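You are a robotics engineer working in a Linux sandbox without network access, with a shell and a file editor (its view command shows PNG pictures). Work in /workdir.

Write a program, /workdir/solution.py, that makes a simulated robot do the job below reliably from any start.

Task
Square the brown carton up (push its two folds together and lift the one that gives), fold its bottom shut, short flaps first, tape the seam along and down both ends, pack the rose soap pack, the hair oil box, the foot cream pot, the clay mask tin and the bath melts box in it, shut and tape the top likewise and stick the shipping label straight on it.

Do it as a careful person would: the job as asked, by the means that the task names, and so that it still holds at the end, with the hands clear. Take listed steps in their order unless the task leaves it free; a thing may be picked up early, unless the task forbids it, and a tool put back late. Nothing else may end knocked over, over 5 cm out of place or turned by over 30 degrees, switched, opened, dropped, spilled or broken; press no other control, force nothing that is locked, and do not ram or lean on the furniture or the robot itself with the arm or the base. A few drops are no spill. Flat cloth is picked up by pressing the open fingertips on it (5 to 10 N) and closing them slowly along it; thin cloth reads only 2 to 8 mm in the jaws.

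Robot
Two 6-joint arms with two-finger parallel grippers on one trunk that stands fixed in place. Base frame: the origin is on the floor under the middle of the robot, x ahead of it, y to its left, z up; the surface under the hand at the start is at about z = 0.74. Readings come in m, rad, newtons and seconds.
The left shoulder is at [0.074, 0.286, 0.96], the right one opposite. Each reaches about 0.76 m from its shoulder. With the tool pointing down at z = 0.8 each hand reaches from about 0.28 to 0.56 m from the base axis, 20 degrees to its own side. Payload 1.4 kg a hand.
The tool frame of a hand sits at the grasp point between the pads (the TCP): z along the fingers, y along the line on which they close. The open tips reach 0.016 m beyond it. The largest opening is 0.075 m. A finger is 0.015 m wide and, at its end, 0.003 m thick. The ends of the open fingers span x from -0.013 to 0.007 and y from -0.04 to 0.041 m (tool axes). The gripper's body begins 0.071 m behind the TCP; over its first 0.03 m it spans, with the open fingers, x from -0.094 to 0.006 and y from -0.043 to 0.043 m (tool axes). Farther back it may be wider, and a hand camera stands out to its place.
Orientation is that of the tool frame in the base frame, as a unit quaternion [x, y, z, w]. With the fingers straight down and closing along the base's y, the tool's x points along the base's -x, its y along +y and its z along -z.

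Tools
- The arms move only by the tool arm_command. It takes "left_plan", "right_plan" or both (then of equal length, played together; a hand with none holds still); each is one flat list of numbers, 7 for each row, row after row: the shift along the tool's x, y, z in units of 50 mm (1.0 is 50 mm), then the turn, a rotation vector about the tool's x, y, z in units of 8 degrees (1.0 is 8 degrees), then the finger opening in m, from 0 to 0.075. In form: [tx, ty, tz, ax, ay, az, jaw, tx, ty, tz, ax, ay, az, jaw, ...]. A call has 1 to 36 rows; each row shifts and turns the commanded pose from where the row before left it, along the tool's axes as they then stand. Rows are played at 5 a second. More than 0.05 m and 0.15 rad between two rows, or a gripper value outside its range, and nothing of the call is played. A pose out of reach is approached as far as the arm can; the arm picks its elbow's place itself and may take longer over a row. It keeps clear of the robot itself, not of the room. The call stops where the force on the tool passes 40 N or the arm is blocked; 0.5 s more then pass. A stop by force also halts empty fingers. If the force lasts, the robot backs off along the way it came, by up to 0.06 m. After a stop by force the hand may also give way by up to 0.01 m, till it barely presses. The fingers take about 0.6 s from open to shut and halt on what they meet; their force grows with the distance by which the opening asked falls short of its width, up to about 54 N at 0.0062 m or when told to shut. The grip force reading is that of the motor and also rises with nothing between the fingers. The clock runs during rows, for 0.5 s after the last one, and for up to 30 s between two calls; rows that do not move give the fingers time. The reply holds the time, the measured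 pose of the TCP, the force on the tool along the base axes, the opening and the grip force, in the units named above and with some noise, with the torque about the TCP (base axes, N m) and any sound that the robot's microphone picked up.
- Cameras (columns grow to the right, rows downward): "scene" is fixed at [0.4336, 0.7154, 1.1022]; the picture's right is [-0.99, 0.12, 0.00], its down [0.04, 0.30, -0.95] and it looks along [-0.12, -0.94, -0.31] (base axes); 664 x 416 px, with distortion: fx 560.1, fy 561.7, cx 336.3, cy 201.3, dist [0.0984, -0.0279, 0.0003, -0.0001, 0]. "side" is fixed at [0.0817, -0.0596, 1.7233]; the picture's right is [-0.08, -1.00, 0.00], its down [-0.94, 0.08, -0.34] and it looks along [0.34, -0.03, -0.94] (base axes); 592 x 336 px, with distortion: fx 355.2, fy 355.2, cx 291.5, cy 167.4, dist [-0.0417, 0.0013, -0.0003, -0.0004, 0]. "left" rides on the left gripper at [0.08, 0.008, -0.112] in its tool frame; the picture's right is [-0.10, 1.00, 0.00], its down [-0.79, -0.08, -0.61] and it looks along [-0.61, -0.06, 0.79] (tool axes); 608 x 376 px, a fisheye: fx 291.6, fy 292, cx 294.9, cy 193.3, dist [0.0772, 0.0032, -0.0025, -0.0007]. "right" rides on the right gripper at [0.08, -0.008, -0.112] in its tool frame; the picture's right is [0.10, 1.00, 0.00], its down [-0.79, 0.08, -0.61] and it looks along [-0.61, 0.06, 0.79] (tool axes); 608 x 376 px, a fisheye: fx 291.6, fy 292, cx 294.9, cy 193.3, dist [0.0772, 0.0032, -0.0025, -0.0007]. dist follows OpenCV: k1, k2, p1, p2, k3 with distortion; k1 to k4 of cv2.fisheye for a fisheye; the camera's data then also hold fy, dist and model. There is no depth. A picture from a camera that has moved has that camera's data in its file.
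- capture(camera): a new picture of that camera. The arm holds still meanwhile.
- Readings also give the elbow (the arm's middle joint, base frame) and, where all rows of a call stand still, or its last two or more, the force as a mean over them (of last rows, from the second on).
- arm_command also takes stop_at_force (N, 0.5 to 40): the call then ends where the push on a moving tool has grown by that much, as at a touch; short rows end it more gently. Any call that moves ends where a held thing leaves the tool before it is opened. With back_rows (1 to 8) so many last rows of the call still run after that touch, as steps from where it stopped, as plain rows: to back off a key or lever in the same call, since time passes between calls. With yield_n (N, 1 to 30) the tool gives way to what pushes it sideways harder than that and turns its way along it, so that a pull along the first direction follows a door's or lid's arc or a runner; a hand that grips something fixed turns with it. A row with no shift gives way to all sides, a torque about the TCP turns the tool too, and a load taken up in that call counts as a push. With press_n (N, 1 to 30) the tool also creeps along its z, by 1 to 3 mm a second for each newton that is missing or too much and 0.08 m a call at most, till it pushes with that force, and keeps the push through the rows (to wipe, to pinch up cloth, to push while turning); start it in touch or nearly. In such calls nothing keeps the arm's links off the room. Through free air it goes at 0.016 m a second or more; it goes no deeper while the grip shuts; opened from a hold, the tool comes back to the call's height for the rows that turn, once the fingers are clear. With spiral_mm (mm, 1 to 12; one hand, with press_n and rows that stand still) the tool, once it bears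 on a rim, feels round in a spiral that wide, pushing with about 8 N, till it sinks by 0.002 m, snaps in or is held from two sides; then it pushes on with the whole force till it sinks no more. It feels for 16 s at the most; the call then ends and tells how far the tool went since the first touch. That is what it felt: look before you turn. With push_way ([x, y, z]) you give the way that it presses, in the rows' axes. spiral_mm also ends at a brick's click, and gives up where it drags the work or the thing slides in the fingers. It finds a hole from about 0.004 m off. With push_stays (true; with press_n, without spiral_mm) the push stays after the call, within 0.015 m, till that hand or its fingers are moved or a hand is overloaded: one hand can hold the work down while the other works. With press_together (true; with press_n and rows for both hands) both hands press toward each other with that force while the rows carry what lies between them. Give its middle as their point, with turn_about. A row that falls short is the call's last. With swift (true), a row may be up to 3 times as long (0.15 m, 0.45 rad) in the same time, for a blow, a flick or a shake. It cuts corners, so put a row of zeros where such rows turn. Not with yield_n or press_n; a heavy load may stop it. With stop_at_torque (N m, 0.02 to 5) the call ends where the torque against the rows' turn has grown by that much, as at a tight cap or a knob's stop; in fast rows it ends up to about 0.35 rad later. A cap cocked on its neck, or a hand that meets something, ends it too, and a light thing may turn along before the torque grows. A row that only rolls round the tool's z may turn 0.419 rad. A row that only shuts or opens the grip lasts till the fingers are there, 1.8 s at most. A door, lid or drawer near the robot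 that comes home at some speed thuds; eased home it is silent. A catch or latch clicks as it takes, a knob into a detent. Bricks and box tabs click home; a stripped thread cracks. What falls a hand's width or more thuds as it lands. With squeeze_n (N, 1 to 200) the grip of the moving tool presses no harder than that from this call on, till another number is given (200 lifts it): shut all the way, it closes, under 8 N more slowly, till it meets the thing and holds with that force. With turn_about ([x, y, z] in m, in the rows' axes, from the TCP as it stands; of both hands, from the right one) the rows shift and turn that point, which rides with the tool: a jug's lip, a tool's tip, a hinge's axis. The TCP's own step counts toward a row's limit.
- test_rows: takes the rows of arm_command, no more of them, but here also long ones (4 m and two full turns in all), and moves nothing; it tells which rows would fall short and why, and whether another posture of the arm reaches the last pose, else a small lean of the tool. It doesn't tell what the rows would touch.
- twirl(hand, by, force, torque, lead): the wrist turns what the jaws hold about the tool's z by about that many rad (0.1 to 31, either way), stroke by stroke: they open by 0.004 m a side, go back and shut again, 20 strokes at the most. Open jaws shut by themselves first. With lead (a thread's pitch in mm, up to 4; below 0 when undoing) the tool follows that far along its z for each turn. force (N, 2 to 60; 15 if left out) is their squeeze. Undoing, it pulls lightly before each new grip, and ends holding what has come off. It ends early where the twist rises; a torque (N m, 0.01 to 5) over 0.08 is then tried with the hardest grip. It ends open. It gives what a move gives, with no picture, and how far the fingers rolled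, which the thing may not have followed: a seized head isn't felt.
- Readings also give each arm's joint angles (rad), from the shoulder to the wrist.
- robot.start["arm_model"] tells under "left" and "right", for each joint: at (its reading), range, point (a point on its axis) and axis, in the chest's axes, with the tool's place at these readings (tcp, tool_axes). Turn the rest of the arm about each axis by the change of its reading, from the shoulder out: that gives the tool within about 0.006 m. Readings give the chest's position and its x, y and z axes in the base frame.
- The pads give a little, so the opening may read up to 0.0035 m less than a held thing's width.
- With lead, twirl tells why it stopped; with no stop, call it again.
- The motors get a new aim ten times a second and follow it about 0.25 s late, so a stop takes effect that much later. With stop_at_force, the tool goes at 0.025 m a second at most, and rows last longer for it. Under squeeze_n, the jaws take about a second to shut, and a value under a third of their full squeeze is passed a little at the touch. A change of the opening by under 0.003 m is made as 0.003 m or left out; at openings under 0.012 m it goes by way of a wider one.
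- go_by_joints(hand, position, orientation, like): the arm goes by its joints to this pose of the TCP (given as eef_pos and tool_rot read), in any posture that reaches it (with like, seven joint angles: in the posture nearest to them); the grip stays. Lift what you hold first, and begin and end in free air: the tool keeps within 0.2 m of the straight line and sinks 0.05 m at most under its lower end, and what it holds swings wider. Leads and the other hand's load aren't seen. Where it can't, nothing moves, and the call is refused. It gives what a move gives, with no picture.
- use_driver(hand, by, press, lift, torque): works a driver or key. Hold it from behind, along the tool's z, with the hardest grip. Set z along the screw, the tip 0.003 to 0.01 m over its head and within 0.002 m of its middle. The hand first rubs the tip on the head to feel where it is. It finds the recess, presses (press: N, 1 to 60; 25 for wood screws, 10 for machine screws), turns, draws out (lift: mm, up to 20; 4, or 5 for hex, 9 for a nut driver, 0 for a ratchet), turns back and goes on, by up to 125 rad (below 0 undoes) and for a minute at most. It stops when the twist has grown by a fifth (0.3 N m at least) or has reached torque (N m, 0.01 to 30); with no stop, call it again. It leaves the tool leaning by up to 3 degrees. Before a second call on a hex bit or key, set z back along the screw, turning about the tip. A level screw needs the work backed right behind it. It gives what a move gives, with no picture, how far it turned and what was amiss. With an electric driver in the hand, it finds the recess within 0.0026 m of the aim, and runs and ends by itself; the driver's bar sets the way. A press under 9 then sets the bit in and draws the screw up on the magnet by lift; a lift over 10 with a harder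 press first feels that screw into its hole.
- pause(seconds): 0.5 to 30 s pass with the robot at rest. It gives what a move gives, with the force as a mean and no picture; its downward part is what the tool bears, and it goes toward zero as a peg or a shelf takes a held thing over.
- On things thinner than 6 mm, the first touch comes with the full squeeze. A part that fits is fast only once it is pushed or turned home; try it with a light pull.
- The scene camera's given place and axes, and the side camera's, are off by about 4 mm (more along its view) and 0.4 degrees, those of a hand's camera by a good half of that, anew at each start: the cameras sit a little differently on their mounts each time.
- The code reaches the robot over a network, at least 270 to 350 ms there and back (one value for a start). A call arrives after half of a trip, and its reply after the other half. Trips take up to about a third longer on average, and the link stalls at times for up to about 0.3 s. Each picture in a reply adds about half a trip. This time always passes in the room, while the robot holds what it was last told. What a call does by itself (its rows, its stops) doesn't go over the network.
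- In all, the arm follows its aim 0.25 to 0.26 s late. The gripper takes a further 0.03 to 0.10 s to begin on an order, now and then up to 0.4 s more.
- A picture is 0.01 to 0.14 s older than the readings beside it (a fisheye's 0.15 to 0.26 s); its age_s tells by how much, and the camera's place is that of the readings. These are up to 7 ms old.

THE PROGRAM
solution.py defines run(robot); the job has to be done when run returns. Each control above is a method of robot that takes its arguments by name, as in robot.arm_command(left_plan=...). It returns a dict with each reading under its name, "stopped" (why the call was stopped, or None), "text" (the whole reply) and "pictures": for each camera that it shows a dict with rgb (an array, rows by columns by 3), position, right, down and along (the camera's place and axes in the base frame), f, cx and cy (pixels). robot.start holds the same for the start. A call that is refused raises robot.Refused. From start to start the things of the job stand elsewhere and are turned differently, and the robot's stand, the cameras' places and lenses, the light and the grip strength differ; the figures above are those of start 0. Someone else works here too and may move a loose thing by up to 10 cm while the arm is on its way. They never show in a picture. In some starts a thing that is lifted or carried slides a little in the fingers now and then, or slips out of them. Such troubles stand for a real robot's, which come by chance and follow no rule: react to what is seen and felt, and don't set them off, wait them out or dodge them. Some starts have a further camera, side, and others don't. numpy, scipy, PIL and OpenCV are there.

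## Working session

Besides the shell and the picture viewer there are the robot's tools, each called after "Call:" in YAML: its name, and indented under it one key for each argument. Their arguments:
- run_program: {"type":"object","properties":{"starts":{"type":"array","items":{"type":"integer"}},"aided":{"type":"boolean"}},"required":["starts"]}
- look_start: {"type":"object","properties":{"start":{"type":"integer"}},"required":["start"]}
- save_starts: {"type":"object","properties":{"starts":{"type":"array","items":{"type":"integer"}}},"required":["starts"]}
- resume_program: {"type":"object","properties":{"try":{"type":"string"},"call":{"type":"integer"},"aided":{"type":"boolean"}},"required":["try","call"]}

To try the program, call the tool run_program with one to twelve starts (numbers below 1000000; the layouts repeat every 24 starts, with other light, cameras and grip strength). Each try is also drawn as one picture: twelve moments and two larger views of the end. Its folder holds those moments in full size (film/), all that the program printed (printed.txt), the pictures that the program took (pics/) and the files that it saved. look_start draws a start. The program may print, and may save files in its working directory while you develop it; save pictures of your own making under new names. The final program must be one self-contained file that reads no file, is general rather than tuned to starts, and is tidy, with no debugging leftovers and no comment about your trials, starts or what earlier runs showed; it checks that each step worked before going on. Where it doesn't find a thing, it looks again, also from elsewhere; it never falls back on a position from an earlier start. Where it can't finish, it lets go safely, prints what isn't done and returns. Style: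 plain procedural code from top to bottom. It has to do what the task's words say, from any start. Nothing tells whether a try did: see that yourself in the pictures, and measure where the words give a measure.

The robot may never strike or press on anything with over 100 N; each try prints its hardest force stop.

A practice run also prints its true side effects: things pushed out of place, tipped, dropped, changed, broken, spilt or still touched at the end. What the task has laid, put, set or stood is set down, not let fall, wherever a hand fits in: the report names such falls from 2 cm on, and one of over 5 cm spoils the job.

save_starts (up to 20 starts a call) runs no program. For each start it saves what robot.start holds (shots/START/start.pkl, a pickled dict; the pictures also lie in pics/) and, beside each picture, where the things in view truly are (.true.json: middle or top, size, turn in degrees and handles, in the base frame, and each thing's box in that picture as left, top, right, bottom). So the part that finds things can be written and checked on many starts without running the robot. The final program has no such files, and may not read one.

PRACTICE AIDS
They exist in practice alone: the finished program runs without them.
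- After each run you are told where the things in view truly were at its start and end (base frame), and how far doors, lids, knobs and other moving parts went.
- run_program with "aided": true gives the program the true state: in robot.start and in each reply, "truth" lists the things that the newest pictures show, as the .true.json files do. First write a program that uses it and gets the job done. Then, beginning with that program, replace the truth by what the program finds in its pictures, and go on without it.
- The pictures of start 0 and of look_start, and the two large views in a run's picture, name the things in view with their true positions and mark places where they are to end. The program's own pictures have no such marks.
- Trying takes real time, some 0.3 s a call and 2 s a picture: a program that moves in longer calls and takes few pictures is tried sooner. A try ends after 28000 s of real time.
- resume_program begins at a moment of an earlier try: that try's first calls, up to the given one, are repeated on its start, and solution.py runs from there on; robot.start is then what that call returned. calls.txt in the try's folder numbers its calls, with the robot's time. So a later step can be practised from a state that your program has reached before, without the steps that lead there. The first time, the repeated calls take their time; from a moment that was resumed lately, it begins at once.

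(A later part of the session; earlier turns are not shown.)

View /workdir/tmp/a.png

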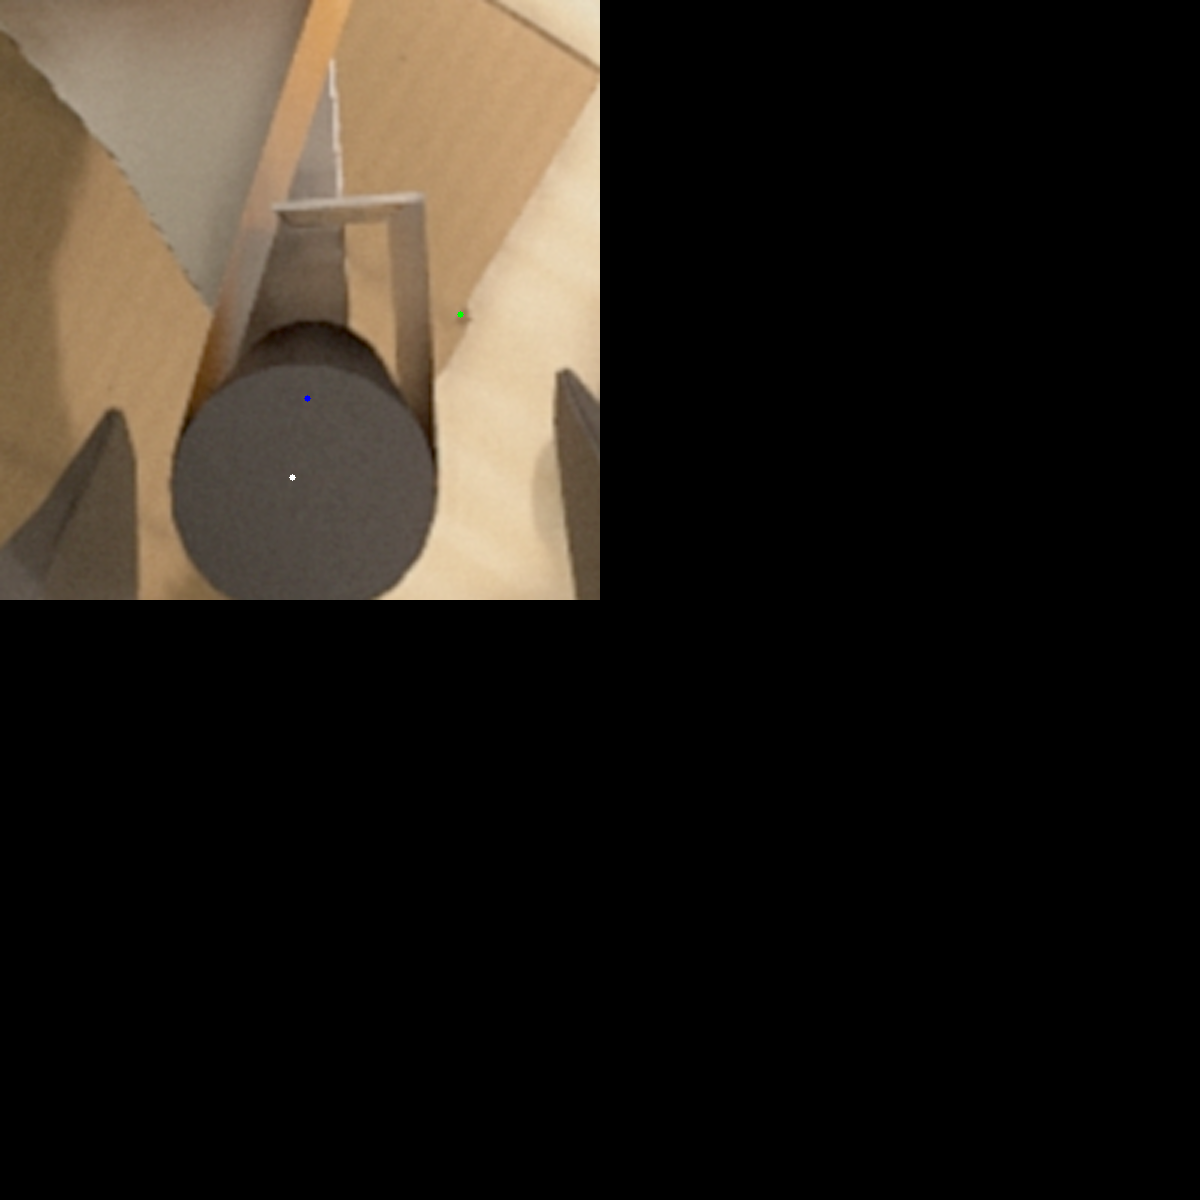

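```bash
cd /workdir; wc -l src/*.py; cat src/p9d_tape.py
```

```text
    80 src/dev.py
   231 src/p1_base.py
   133 src/p2_world.py
   275 src/p3_motion.py
    85 src/p4_vision.py
   199 src/p5_fit.py
   149 src/p6_things.py
   146 src/p7_survey.py
   156 src/p8_track.py
   168 src/p9a_square.py
    82 src/p9b_stand.py
   231 src/p9c_shut.py
   256 src/p9d_tape.py
    34 src/p9e_turn.py
   375 src/p9f_pack.py
    88 src/p9g_label.py
    76 src/p9z_job.py
  2764 total
# ----------------------------------------------------------------------- taping
# The gun's frame lies in its roller: x points away from the handle and y to the roll's side.

GUN_GRIP = frame([-0.193, 0.0315, -0.008], pointing([sin(20), 0, -cos(20)], X))
ROLLER = 0.012


def gun_balls():
    return np.vstack([rod((-0.175, 0.0315, 0), (-0.28, 0.0315, 0), 0.018),
                      rod((0, 0, -0.018), (0, 0, 0.018), 0.012),
                      *[np.vstack([rod((-0.02, 0.015, z), (-0.06, 0.03, z), 0.02),
                                   np.c_[ring(-0.103, 0.06, z, 0.035, 0.035), np.full(10, 0.02)]])
                        for z in (-0.01, 0.01)]])


def roller_at(s, z, slope, push=(0, 0)):
    """The right hand with the roller in the seam's plane and the handle rising to the left."""
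    u, v = axes()
    R = np.c_[cos(slope) * u - sin(slope) * Z, cos(slope) * Z + sin(slope) * u, -v]
    point = at(s, 0, hinge_height() + 0.002 + z)
    return loaded("right", frame(point, R) @ S["gun grip"], push[0] * u + push[1] * Z, point)


def roller_place():
    """Where the roller is: s, t and its height over the lid."""
    lid = flat(*S["places"]["carton"][:3], TABLE + hinge_height() + 0.002)
    return (inverse(lid) @ pose("right") @ inverse(S["gun grip"]))[:3, 3]


def handle_grip(place, over, rise=0.0):
    """The right hand on the lying gun's handle, for work with its camera over the roll."""
    T = flat(*place, GUN_HEIGHT + rise) @ GUN_GRIP
    if over:
        return T
    return reaching("right", apply(T, 0.016 * Z), T[:3, :3] @ turn(Z, 180))


def swung(place, angle, nearer, left):
    """The gun's place when it is turned about its roll and shifted."""
    T = turned(flat(*place), apply(flat(*place), [-0.103, 0.06, 0]), Z, angle)
    return np.r_[T[:2, 3] + [-nearer, left], place[2] + angle]


def grip_gun(over):
    for _ in range(3):
        approach(lambda: {"right": handle_grip(S["places"]["gun"], over, 0.09)}, 0.06, "gun")
        go("right", handle_grip(S["places"]["gun"], over))
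        grip("right", 0.0)
        if 0.017 < width("right") < 0.026:
            return
        let_gun_go()
    raise Failed("the tape gun cannot be gripped")


def let_gun_go():
    S["load"] = None
    carry("right")
    grip("right", 0.06)
    slide("right", -0.055 * S["aim"]["right"][:3, 2])


def shift_gun(goal):
    """Slide the gun over the table to another place."""
    S.setdefault("gun's own place", S["places"]["gun"])
    grip_gun(False)
    go("right", flat(*goal, 0.001) @ inverse(flat(*S["places"]["gun"])) @ S["aim"]["right"], step=0.012)
    remember("gun", goal)
    let_gun_go()


def gun_shift():
    """The least turn and shift after which the wrist can take the gun the right way round."""
    def taking(*how):
        place = swung(S["places"]["gun"], *how)
        return [handle_grip(place, True, rise) for rise in (0, 0.12)] + [handle_grip(place, False)]

    def has_room(how):
        T = flat(*swung(S["places"]["gun"], *how), GUN_HEIGHT)
        return (apply(T, [-0.11, 0.05, 0])[0] > S["edge"] + 0.06
                and block_gap(put(T, gun_balls()), all_but("gun")) > 0.04)

    options = grid(range(0, 71, 5), [0, 0.03, 0.06, 0.09], [0, 0.025, 0.05, 0.075, 0.1])
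    options = [how for how in options if not any(how) or has_room(how)]
    return choose("right", taking, sorted(options, key=lambda how: how @ [1, 300, 400]),
                  0.06, ("gun", "table", "arm"), 0.012)[0]


def ready_gun():
    look_at("right", apply(flat(*S["places"]["gun"], TABLE), [-0.13, 0.04, 0]))
    see_thing("gun", "right")
    how = gun_shift()
    if any(how):
        shift_gun(swung(S["places"]["gun"], *np.add(how, [3, 0, 0.004])))


def carry_gun(hold):
    S["gun grip"], S["load"] = hold, ("gun", "right", hold)
    carry("right", put(inverse(hold), gun_balls()), 3.9, apply(inverse(hold), [-0.12, 0.05, 0]))


def see_gun_in_hand():
    """Find how the gun sits in the fingers. Tells whether it is still there."""
    def shape(*slip):
        middle = frame(GUN_GRIP[:3, 3])
        T = pose("right") @ inverse(GUN_GRIP) @ middle @ nudge(np.array(slip)) @ inverse(middle)
        return moved(T @ frame(-GUN_HEIGHT * Z), gun_blocks(0, 0, 0))

    S["held"]["right"] = None
    pics = snaps(*HANDS)
    slip, share = max((fit(pics, shape, [0, 0, 0, 0, droop, 0], [0.008, 0.001, 0.005, 1.5, 6, 1.5],
                           all_but(), (12, 8, 5, 3, 2.5))[:2] for droop in (0, 8, -8)),
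                      key=lambda each: each[1])
    carry_gun(inverse(shape(*slip)[2][0]) @ pose("right"))
    #D log("   in hand", slip, "%.2f" % share)
    return share > 0.25 and width("right") > 0.015


def take_gun():
    grip_gun(True)
    S.setdefault("gun's own place", S["places"]["gun"])
    del S["things"]["gun"]
    carry_gun(GUN_GRIP)
    slide("right", 0.1 * Z)
    travel("right", roller_at(0.17, 0.02, 90))
    if not see_gun_in_hand():
        raise Failed("the tape gun does not sit right in the hand")


def put_gun_down(place):
    T = flat(*place, GUN_HEIGHT) @ S["gun grip"]
    travel("right", shifted(T, 0.09 * Z))
    go("right", shifted(T, 0.012 * Z))
    move(right=T, step=0.004)
    carry("right", S["held"]["right"])
    move(right=shifted(T, -0.001 * Z), step=0.004)
    #D show("laid")
    remember("gun", place)
    let_gun_go()


def roll(way, drift):
    """Lead the roller through (s, z, slope, push to the right, push up), making up for its drift."""
    for s, z, slope, *push in way:
        for _ in range(3):
            T = flat(0, 0, S["places"]["carton"][2])
            done = move(right=shifted(roller_at(s, z, slope, push), apply(T, drift)), step=0.008)
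            miss = ([s, 0, z] - roller_place()) * [push[0] == 0, 1, push[1] == 0]
            drift[:] = np.clip(drift + 0.6 * done * miss.clip(-0.01, 0.01), -0.015, 0.015)
            #D (abs(miss).max() > 0.008 or not done) and log("   [%d] roll" % D["n"], int(s * 1000), int(z * 1000), "at", *np.round(1000 * roller_place()).astype(int), "drift", *np.round(1000 * drift).astype(int), "F", *np.round(force("right") @ T[:3, :3]).astype(int), "rips", rips())
            if any(push) or np.abs(miss).max() < 0.005:
                break


def rips():
    """How often the tape has been heard to come off the roll."""
    return "".join(S["heard"]).count("rip")


def lid_holder(s, along, across, twist, rise=0.0, push=None):
    """The shut left fingers on the far long flap, leaning away from the seam."""
    u, v = axes()
    z = along * u - across * v - Z
    return touch("left", at(s, 0.056, hinge_height() + 0.002 + rise),
                 turn(z, twist) @ pointing(z, -Z), (0.007, 0), push)


def choose_holder():
    """The gun's slope at the left end, and the way to hold the lid that leaves it most room."""
    options = grid([-0.05, -0.085], [0.8, 1.3], [0.6, 1.0, 1.4], [0, -40, -80])
    q, room = joints_for("left", np.array([lid_holder(*how) for how in options]))
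    left, found = arm_balls("left", q, 0.0), []
    for slope in (33, 24, 15):
        poses = np.array([roller_at(s, z, slope) for s, z in ((-0.09, 0.012), (-0.125, 0.012), (-0.125, -0.06))])
        right, spare = joints_for("right", poses)
        arm, laden = (arm_balls("right", right, with_load=load).reshape(-1, 4) for load in (False, True))
        score = np.min([0.2 * room, ball_gap(left, laden), ball_gap(left, arm) - 0.02], 0)
        score = np.minimum(score, min(0.2 * spare.min(), block_gap(arm, ROBOT_FRAME) + 0.015, 0.025))
        found.append((score.max(), slope, options[score.argmax()]))
    #D log("holder", [(round(float(a), 3), b) for a, b, c in found])
    return max(found, key=lambda each: each[0] + 0.0003 * each[1])[1:]


def lay_tape():
    end = HALF_LENGTH + BOARD
    side = end + ROLLER
    drift = np.zeros(3)
    go("right", [roller_at(side + 0.03, -0.02, 97), roller_at(side + 0.015, -0.075, 97)])
    roll([(side + 0.005, -0.075, 97, 0, 0)], drift)
    for z, push in ((-0.075, 4), (-0.07, 7), (-0.05, 7), (-0.03, 7), (-0.015, 7), (-0.004, 6)):
        move(left=astride_seam(0, 22, 0.6 * push))
        roll([(side, z, 97, -push, 0)], drift)
    move(left=astride_seam(0, 20, 1))
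    roll([(side - 0.002, -0.002, 97, -1, 0), (side - 0.004, 0.008, 95, -1, 0), (end, 0.012, 91, 0, 0),
          (end - 0.012, ROLLER, 87, 0, -3), (0.07, ROLLER, 82, 0, -7), (0.02, ROLLER, 78, 0, -7)], drift)
    #D show("half"); gun_truth()
    slope, how = choose_holder()
    move(left=[astride_seam(0.01), astride_seam(0.04, s=-0.095)])
    park("left")
    roll([(s, ROLLER, np.interp(s, [-0.09, 0.02], [slope, 78]), 0, -7)
          for s in np.linspace(0.005, -0.09, 8)], drift)
    see_carton()
    travel("left", lid_holder(*how, 0.03), 0.0)
    move(left=lid_holder(*how, 0, -22 * Z), step=0.01)
    #D show("held")
    roll([(-0.102, ROLLER, slope, 0, -4), (-side - 0.005, 0.014, slope, 0, 0),
          (-side - 0.005, -0.002, slope, 0, 0)], drift)
    for z, push in ((-0.004, 4), (-0.008, 7), (-0.022, 8), (-0.036, 8), (-0.05, 8)):
        move(left=lid_holder(*how, 0, -22 * Z - 0.6 * push * axes()[0]))
        roll([(-side, z, slope, push, 0)], drift)
    #D show("down"); gun_truth()
    move(left=lid_holder(*how, 0, -22 * Z))
    move(right=roller_at(-side - 0.008, -0.052, slope), step=0.008)
    move(left=lid_holder(*how, 0.04))
    park("left")
    cut_tape(slope)


def cut_tape(slope):
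    """Tip the gun forward till its blade cuts the tape."""
    side = HALF_LENGTH + BOARD + ROLLER
    before = "".join(S["heard"]).count("snap")
    for steep, z in ((45, -0.055), (55, -0.062), (65, -0.066), (75, -0.066), (85, -0.066)):
        go("right", roller_at(-side - 0.008, z, steep), step=0.008)
        #D show("steep %d" % steep); snap("scene"); log("     true stz", *np.round(1000 * roller_place()).astype(int), "rips", rips())
        if "".join(S["heard"]).count("snap") > before:
            break
    move(right=[roller_at(-side - 0.025, -0.05, steep), roller_at(-side - 0.03, 0.03, steep)], step=0.01)
    see_carton()


def tape_seam():
    before = S["places"]["carton"][:2]
    hold_seam()
    if astray() and np.linalg.norm(S["places"]["carton"][:2] - before) > 0.02:
        raise Failed("the carton has been moved")
    ready_gun()
    #D mark("ready")
    take_gun()
    before = rips()
    lay_tape()
    put_gun_down(S["places"]["gun"])
    #D log("   rips", rips() - before); inspect_ends()
    look_at("left", at(0, 0, hinge_height()))
    see_flaps(("left",), near=(35, 91), far=(35, 91))
    if rips() < before + 8 or min(flap_angles()[[NEAR, FAR]]) < 78:
        raise Failed("the tape does not hold the seam")


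def put_gun_back():
    see_thing("gun", "right")
    for _ in range(2):
        if np.linalg.norm((S["places"]["gun"] - S["gun's own place"]) * [1, 1, 0.002]) > 0.02:
            shift_gun(S["gun's own place"])
            see_thing("gun", "right")
```

```bash
cd /workdir; cat src/p3_motion.py; cat src/p9z_job.py
```

```text
# -------------------------------------------------------------------- motion

def joints(hand):
    reading = S["reading"]
    T = frame(reading[hand + "_eef_pos"],
              Rotation.from_quat(reading[hand + "_tool_rot"]).as_matrix())
    return solve_arm(hand, T)[0]


def pose(hand):
    return true_chain(hand, joints(hand))[0]


def width(hand):
    return S["reading"][hand + "_width"]


def force(hand):
    return np.array(S["reading"][hand + "_force"])


def rebase(hand):
    """Take the place where the arm stands as the place where it is told to be."""
    S["sent"][hand] = chain(hand, joints(hand))[0]
    S["aim"][hand] = pose(hand)
    S["trim"][hand] = np.zeros(6)


def note(reply):
    S["reading"] = reply
    S["heard"] += [line for line in reply["text"].splitlines() if line.startswith("heard")]


def after_stop(moving):
    """A stop makes both arms give up their aims. One that was at rest takes its own up again."""
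    for hand in HANDS:
        S["sent"][hand] = chain(hand, joints(hand))[0]
    for hand in HANDS:
        if hand not in moving and apart(S["aim"][hand], pose(hand))[0] > 0.005:
            move(**{hand: S["aim"][hand]})


def false_alarm(why, hands):
    """A flap that slides in the fingers is not lost, a stretched arm misreads its force,
    and a row that falls a little short is good enough."""
    if not why:
        return max(map(float, re.findall(r"short by ([\d.]+) m", S["reading"]["text"])), default=1) < 0.013
    if "left the tool" in why:
        return S["load"] is None
    return "its limit" in why and any(solve_arm(hand, pose(hand))[1] < 0.025 for hand in hands)


def play(paths, **options):
    """Run through joint readings, row by row. Tells whether all rows were played."""
    done, total, alarms = 0, len(next(iter(paths.values()))), 0
    while done < total:
        rows = {}
        for hand, path in paths.items():
            q = np.array(path[done:done + 35])
            q += S["trim"][hand] + giving(hand, q, *S["weight"][hand])
            poses = list(chain(hand, np.clip(q, LOWEST + 0.005, HIGHEST - 0.005))[0])
            rows[hand + "_plan"] = []
            for T in poses:
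                step = inverse(S["sent"][hand]) @ T
                shift = step[:3, 3] / 0.05
                spin = Rotation.from_matrix(step[:3, :3]).as_rotvec(degrees=True) / 8
                shift, spin = (v / max(1, np.linalg.norm(v) / 0.995) for v in (shift, spin))
                rows[hand + "_plan"] += [*shift.tolist(), *spin.tolist(), S["jaw"][hand]]
                S["sent"][hand] = S["sent"][hand] @ nudge(np.r_[shift * 0.05, spin * 8])
        note(S["robot"].arm_command(**rows, **options))
        why = S["reading"]["stopped"] or ""
        if not why and "out of reach" not in S["reading"]["text"]:
            done += len(poses)
        elif false_alarm(why, paths) and alarms < (3 if why else 10):
            alarms += 1
            row = int(re.search(r"row (\d+)", (why or S["reading"]["text"]) + " row 1")[1])
            done += max(1, min(len(poses) - 1, row - bool(why)))
            if why:
                after_stop(paths)
            else:
                S["sent"].update({hand: chain(hand, joints(hand))[0] for hand in paths})
        else:
            for hand in paths:
                rebase(hand)
            if why:
                after_stop(paths)
            if "left the tool" in why:
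                raise Slipped("a thing has slipped from the fingers")
            return False
    return True


def move(left=None, right=None, step=0.025, **options):
    """Move one hand or both in straight lines through a pose or a list of poses."""
    ways = {hand: np.reshape(way, (-1, 4, 4))
            for hand, way in zip(HANDS, (left, right)) if way is not None}
    dense = {hand: [] for hand in ways}
    for goals in zip(*ways.values()):
        sizes = np.array([apart(S["aim"][h], T) for h, T in zip(ways, goals)])
        rows = int((sizes / [step, min(6, step * 400)]).max()) + 1
        for hand, T in zip(ways, goals):
            dense[hand] += [blend(S["aim"][hand], T, (k + 1) / rows) for k in range(rows)]
            S["aim"][hand] = T
    paths = {}
    for hand, poses in dense.items():
        q, room = joints_for(hand, np.array(poses))
        #D check_path(hand, q, room)
        if room.min() < -0.25:
            for each in ways:
                rebase(each)
            raise Failed("a place is out of reach of the %s arm" % hand)
        paths[hand] = np.clip(q, LOWEST, HIGHEST)
    return play(paths, **options)


def settle(*hands, within=0.0015):
    """In free air, trim the joints' aims until the hands are where they should be."""
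    for _ in range(2):
        paths = {}
        for hand in hands:
            distance, angle = apart(pose(hand), S["aim"][hand])
            if distance > within or angle > 1.2:
                q = joints_for(hand, S["aim"][hand])[0]
                trim = S["trim"][hand] + 0.8 * (q - joints(hand))
                S["trim"][hand] = np.clip(trim, -0.04, 0.04)
                paths[hand] = [q, q]
        if paths:
            play(paths)


def go(hand, way, **options):
    """Move in straight lines to a free place and arrive there exactly."""
    done = move(**{hand: way}, **options)
    if done:
        settle(hand)
    return done


def slide(hand, by, **options):
    return move(**{hand: shifted(S["aim"][hand], by)}, **options)


def touch(hand, point, R, spot=(0, 0), push=None):
    """The pose that puts a spot of the fingers' end on a point, and makes it push."""
    T = tip_at(point, R, *spot)
    return T if push is None else loaded(hand, T, push, point)


def reaching(hand, point, R, spot=(0, 0), push=None):
    """As touch, but leaning about the line of the fingertips as far as the reach asks."""
    leans = np.arange(-40, 41)
    options = turn(R[:, 1], leans) @ R
    room = joints_for(hand, tip_at(point, options, *spot))[1]
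    best = np.argmax(np.minimum(room, 0.1) - 0.001 * np.abs(leans))
    return touch(hand, point, options[best], spot, push)


def feel(hand, way, push=7):
    """Go along a way until something is touched. Tells whether it was."""
    return not slide(hand, way, step=0.005, stop_at_force=push)


def grip(hand, opening, squeeze=200):
    S["jaw"][hand] = opening
    note(S["robot"].arm_command(**{hand + "_plan": [0.0] * 6 + [opening]}, squeeze_n=squeeze))
    if S["reading"]["stopped"]:
        rebase(hand)
        after_stop([hand])


def carry(hand, balls=None, newtons=0.0, middle=Z):
    """Note what a hand holds: its balls, its weight and its middle in the tool frame."""
    S["held"][hand], S["weight"][hand] = balls, (newtons * Z, middle)


def wait(seconds):
    note(S["robot"].pause(seconds=seconds))


def joint_line(hand, a, b):
    """Postures from a to b, close enough together to be rows."""
    steps = np.diff(chain(hand, np.linspace(a, b, 21))[0], axis=0)
    shift = np.linalg.norm(steps[:, :3, 3], axis=1).max()
    spin = np.linalg.norm(steps[:, :3, :3], axis=(1, 2)).max() / np.sqrt(2)
    rows = max(20 * shift / 0.035, 20 * spin / 0.135, np.abs(b - a).max() / 0.13)
    return np.linspace(a, b, int(rows) + 2)[1:]


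def plan(hand, start, goal, opening, skip):
    """Corner postures of a free way, found by growing a tree from each end."""
    ends = np.array([start, goal])
    tight = clearance(hand, ends, opening, skip) - 0.003

    def free(a, b):
        q = joint_line(hand, a, b)
        needed = (tight + 0.04 * cdist(q, ends)).min(1)
        return (clearance(hand, q, opening, skip) > np.minimum(needed, 0.025)).all()

    def way_back(tree, k):
        return [] if k is None else [tree[k][0]] + way_back(tree, tree[k][1])

    def nearest(tree, q):
        return int(cdist([q], [node for node, _ in tree]).argmin())

    random = np.random.default_rng(0)
    trees = [[(start, None)], [(goal, None)]]
    way = [start, goal] if free(start, goal) else None
    for k in range(1500):
        if way:
            break
        mine, theirs = trees[k % 2], trees[1 - k % 2]
        middle = start + (goal - start) * random.random() - [0, 0.15, 0.1, 0, 0, 0]
        sample = np.clip(random.normal(middle, 0.3 + k / 1500), LOWEST + 0.05, HIGHEST - 0.05)
        sample[2] = max(sample[2], 0.4)
        i = nearest(mine, sample)
        towards = sample - mine[i][0]
        q = mine[i][0] + towards * min(1, random.uniform(0.1, 0.8) / np.linalg.norm(towards))
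        if free(mine[i][0], q):
            mine.append((q, i))
            j = nearest(theirs, q)
            if free(q, theirs[j][0]):
                way = way_back(mine, len(mine) - 1)[::-1] + way_back(theirs, j)
                way = way[::-1] if k % 2 else way
    if not way:
        raise Failed("no free way for the %s arm" % hand)
    corners = [0]
    while corners[-1] < len(way) - 1:
        i = corners[-1]
        corners.append(next(j for j in range(len(way) - 1, i, -1)
                            if j == i + 1 or free(way[i], way[j])))
    return [way[i] for i in corners]


def travel(hand, goal, opening=None, skip=(), exact=True):
    """Go round everything to a pose in free air."""
    end, room = joints_for(hand, goal)
    if room < -0.1:
        raise Failed("a place is out of reach of the %s arm" % hand)
    widest = max(width(hand), S["jaw"][hand], opening or 0)
    if opening is not None:
        S["jaw"][hand] = opening
    for _ in range(3):
        start = joints_for(hand, S["aim"][hand])[0]
        corners = plan(hand, start, np.clip(end, LOWEST, HIGHEST), widest, skip)
        path = [q for a, b in zip(corners, corners[1:]) for q in (*joint_line(hand, a, b), b)]
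        S["aim"][hand] = goal
        #D log("travel", hand, len(corners), "corners", len(path), "rows")
        if play({hand: path}):
            if exact:
                settle(hand)
            return
        slide(hand, 0.02 * Z)
    raise Failed("the %s arm is held up on its way" % hand)


def park(hand):
    """Take a hand out of the way and out of the pictures."""
    T = frame([0.24, 0.42 * SIDE[hand], 1.03], pointing([0.3, 0.1 * SIDE[hand], -1], -X))
    if apart(S["aim"][hand], T)[0] > 0.02:
        travel(hand, T, exact=False)


def begin(robot):
    S.clear()
    S.update(robot=robot, reading=robot.start, heard=[], things={}, room=[], places={},
             sent={}, aim={}, trim={}, mount={}, fixed={}, white={}, load=None, shape=None,
             fault=dict.fromkeys(robot.start["pictures"], np.zeros(6)),
             jaw=dict.fromkeys(HANDS, OPEN), held=dict.fromkeys(HANDS),
             weight=dict.fromkeys(HANDS, (0 * Z, Z)))
    S["fault"].update(left=USUAL_FAULT, right=USUAL_FAULT)
    for hand in HANDS:
        rebase(hand)
        S["mount"][hand] = inverse(pose(hand)) @ given_frame(robot.start["pictures"][hand])


# ---------------------------------------------------------------------- the job

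def clear_hands(slipped=False):
    """Put back what is held, let go of everything and draw both hands back."""
    if S["load"]:
        name, hand, hold = S["load"]
        if slipped:
            T = pose(hand) @ inverse(hold)
            remember(name, np.r_[T[:2, 3], heading(T)])
        elif name == "gun":
            put_gun_down(S["places"][name])
        else:
            lay_good(name, hand, hold, S["places"][name])
    S["load"] = None
    for hand in HANDS:
        carry(hand)
        if hand not in free_hands():
            grip(hand, min(OPEN, width(hand) + 0.01))
            with contextlib.suppress(Failed):
                slide(hand, -0.06 * S["aim"][hand][:3, 2])
    for hand in HANDS:
        park(hand)


def look_carton_over():
    """See what form the carton has now."""
    if S["shape"] is standing:
        see_flaps((), **dict.fromkeys(WALLS, (-45, 91)))
    elif S["shape"] is lying:
        see_carton(scan=[(3, range(2, 112, 5))])


def attempt(step, *what):
    """Do a step, and after a mishap clear the hands, look and do it again."""
    for tries_left in (2, 1, 0):
        try:
            if step is not clear_hands:
                bring_back()
            return step(*what)
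        except (Failed, S["robot"].Refused) as trouble:
            print("Trouble: %s." % trouble)
            #D log("TROUBLE [%d]" % D["n"], trouble); tru()
            clear_hands(isinstance(trouble, Slipped))
            if not tries_left:
                raise
            look_carton_over()


JOB = [("find the things", survey),
       ("bring the goods within reach", gather_goods),
       ("square the carton up", square_up),
       ("fold the short bottom flaps", fold_first_short_flaps),
       ("fold the long bottom flaps", fold_long_flaps),
       ("tape the bottom", tape_seam),
       ("turn the carton over", tip_over),
       ("open its top", open_for_packing),
       *[("pack the " + name, pack_good, name) for name in GOODS],
       ("fold the short top flaps", fold_short_flaps),
       ("fold the long top flaps", fold_long_flaps),
       ("tape the top", tape_seam),
       ("stick the label on", stick_label),
       ("put the tape gun back", put_gun_back),
       ("draw the hands back", clear_hands)]


def run(robot):
    #D robot = Proxy(robot)
    begin(robot)
    for k, (_, step, *what) in enumerate(JOB):
        try:
            attempt(step, *what)
            #D mark("%d" % k, JOB[k][0])
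        except (Failed, robot.Refused):
            print("Not done: %s." % ", ".join(words for words, *_ in JOB[k:]))
            return
    print("The carton is packed, sealed and labelled.")
```

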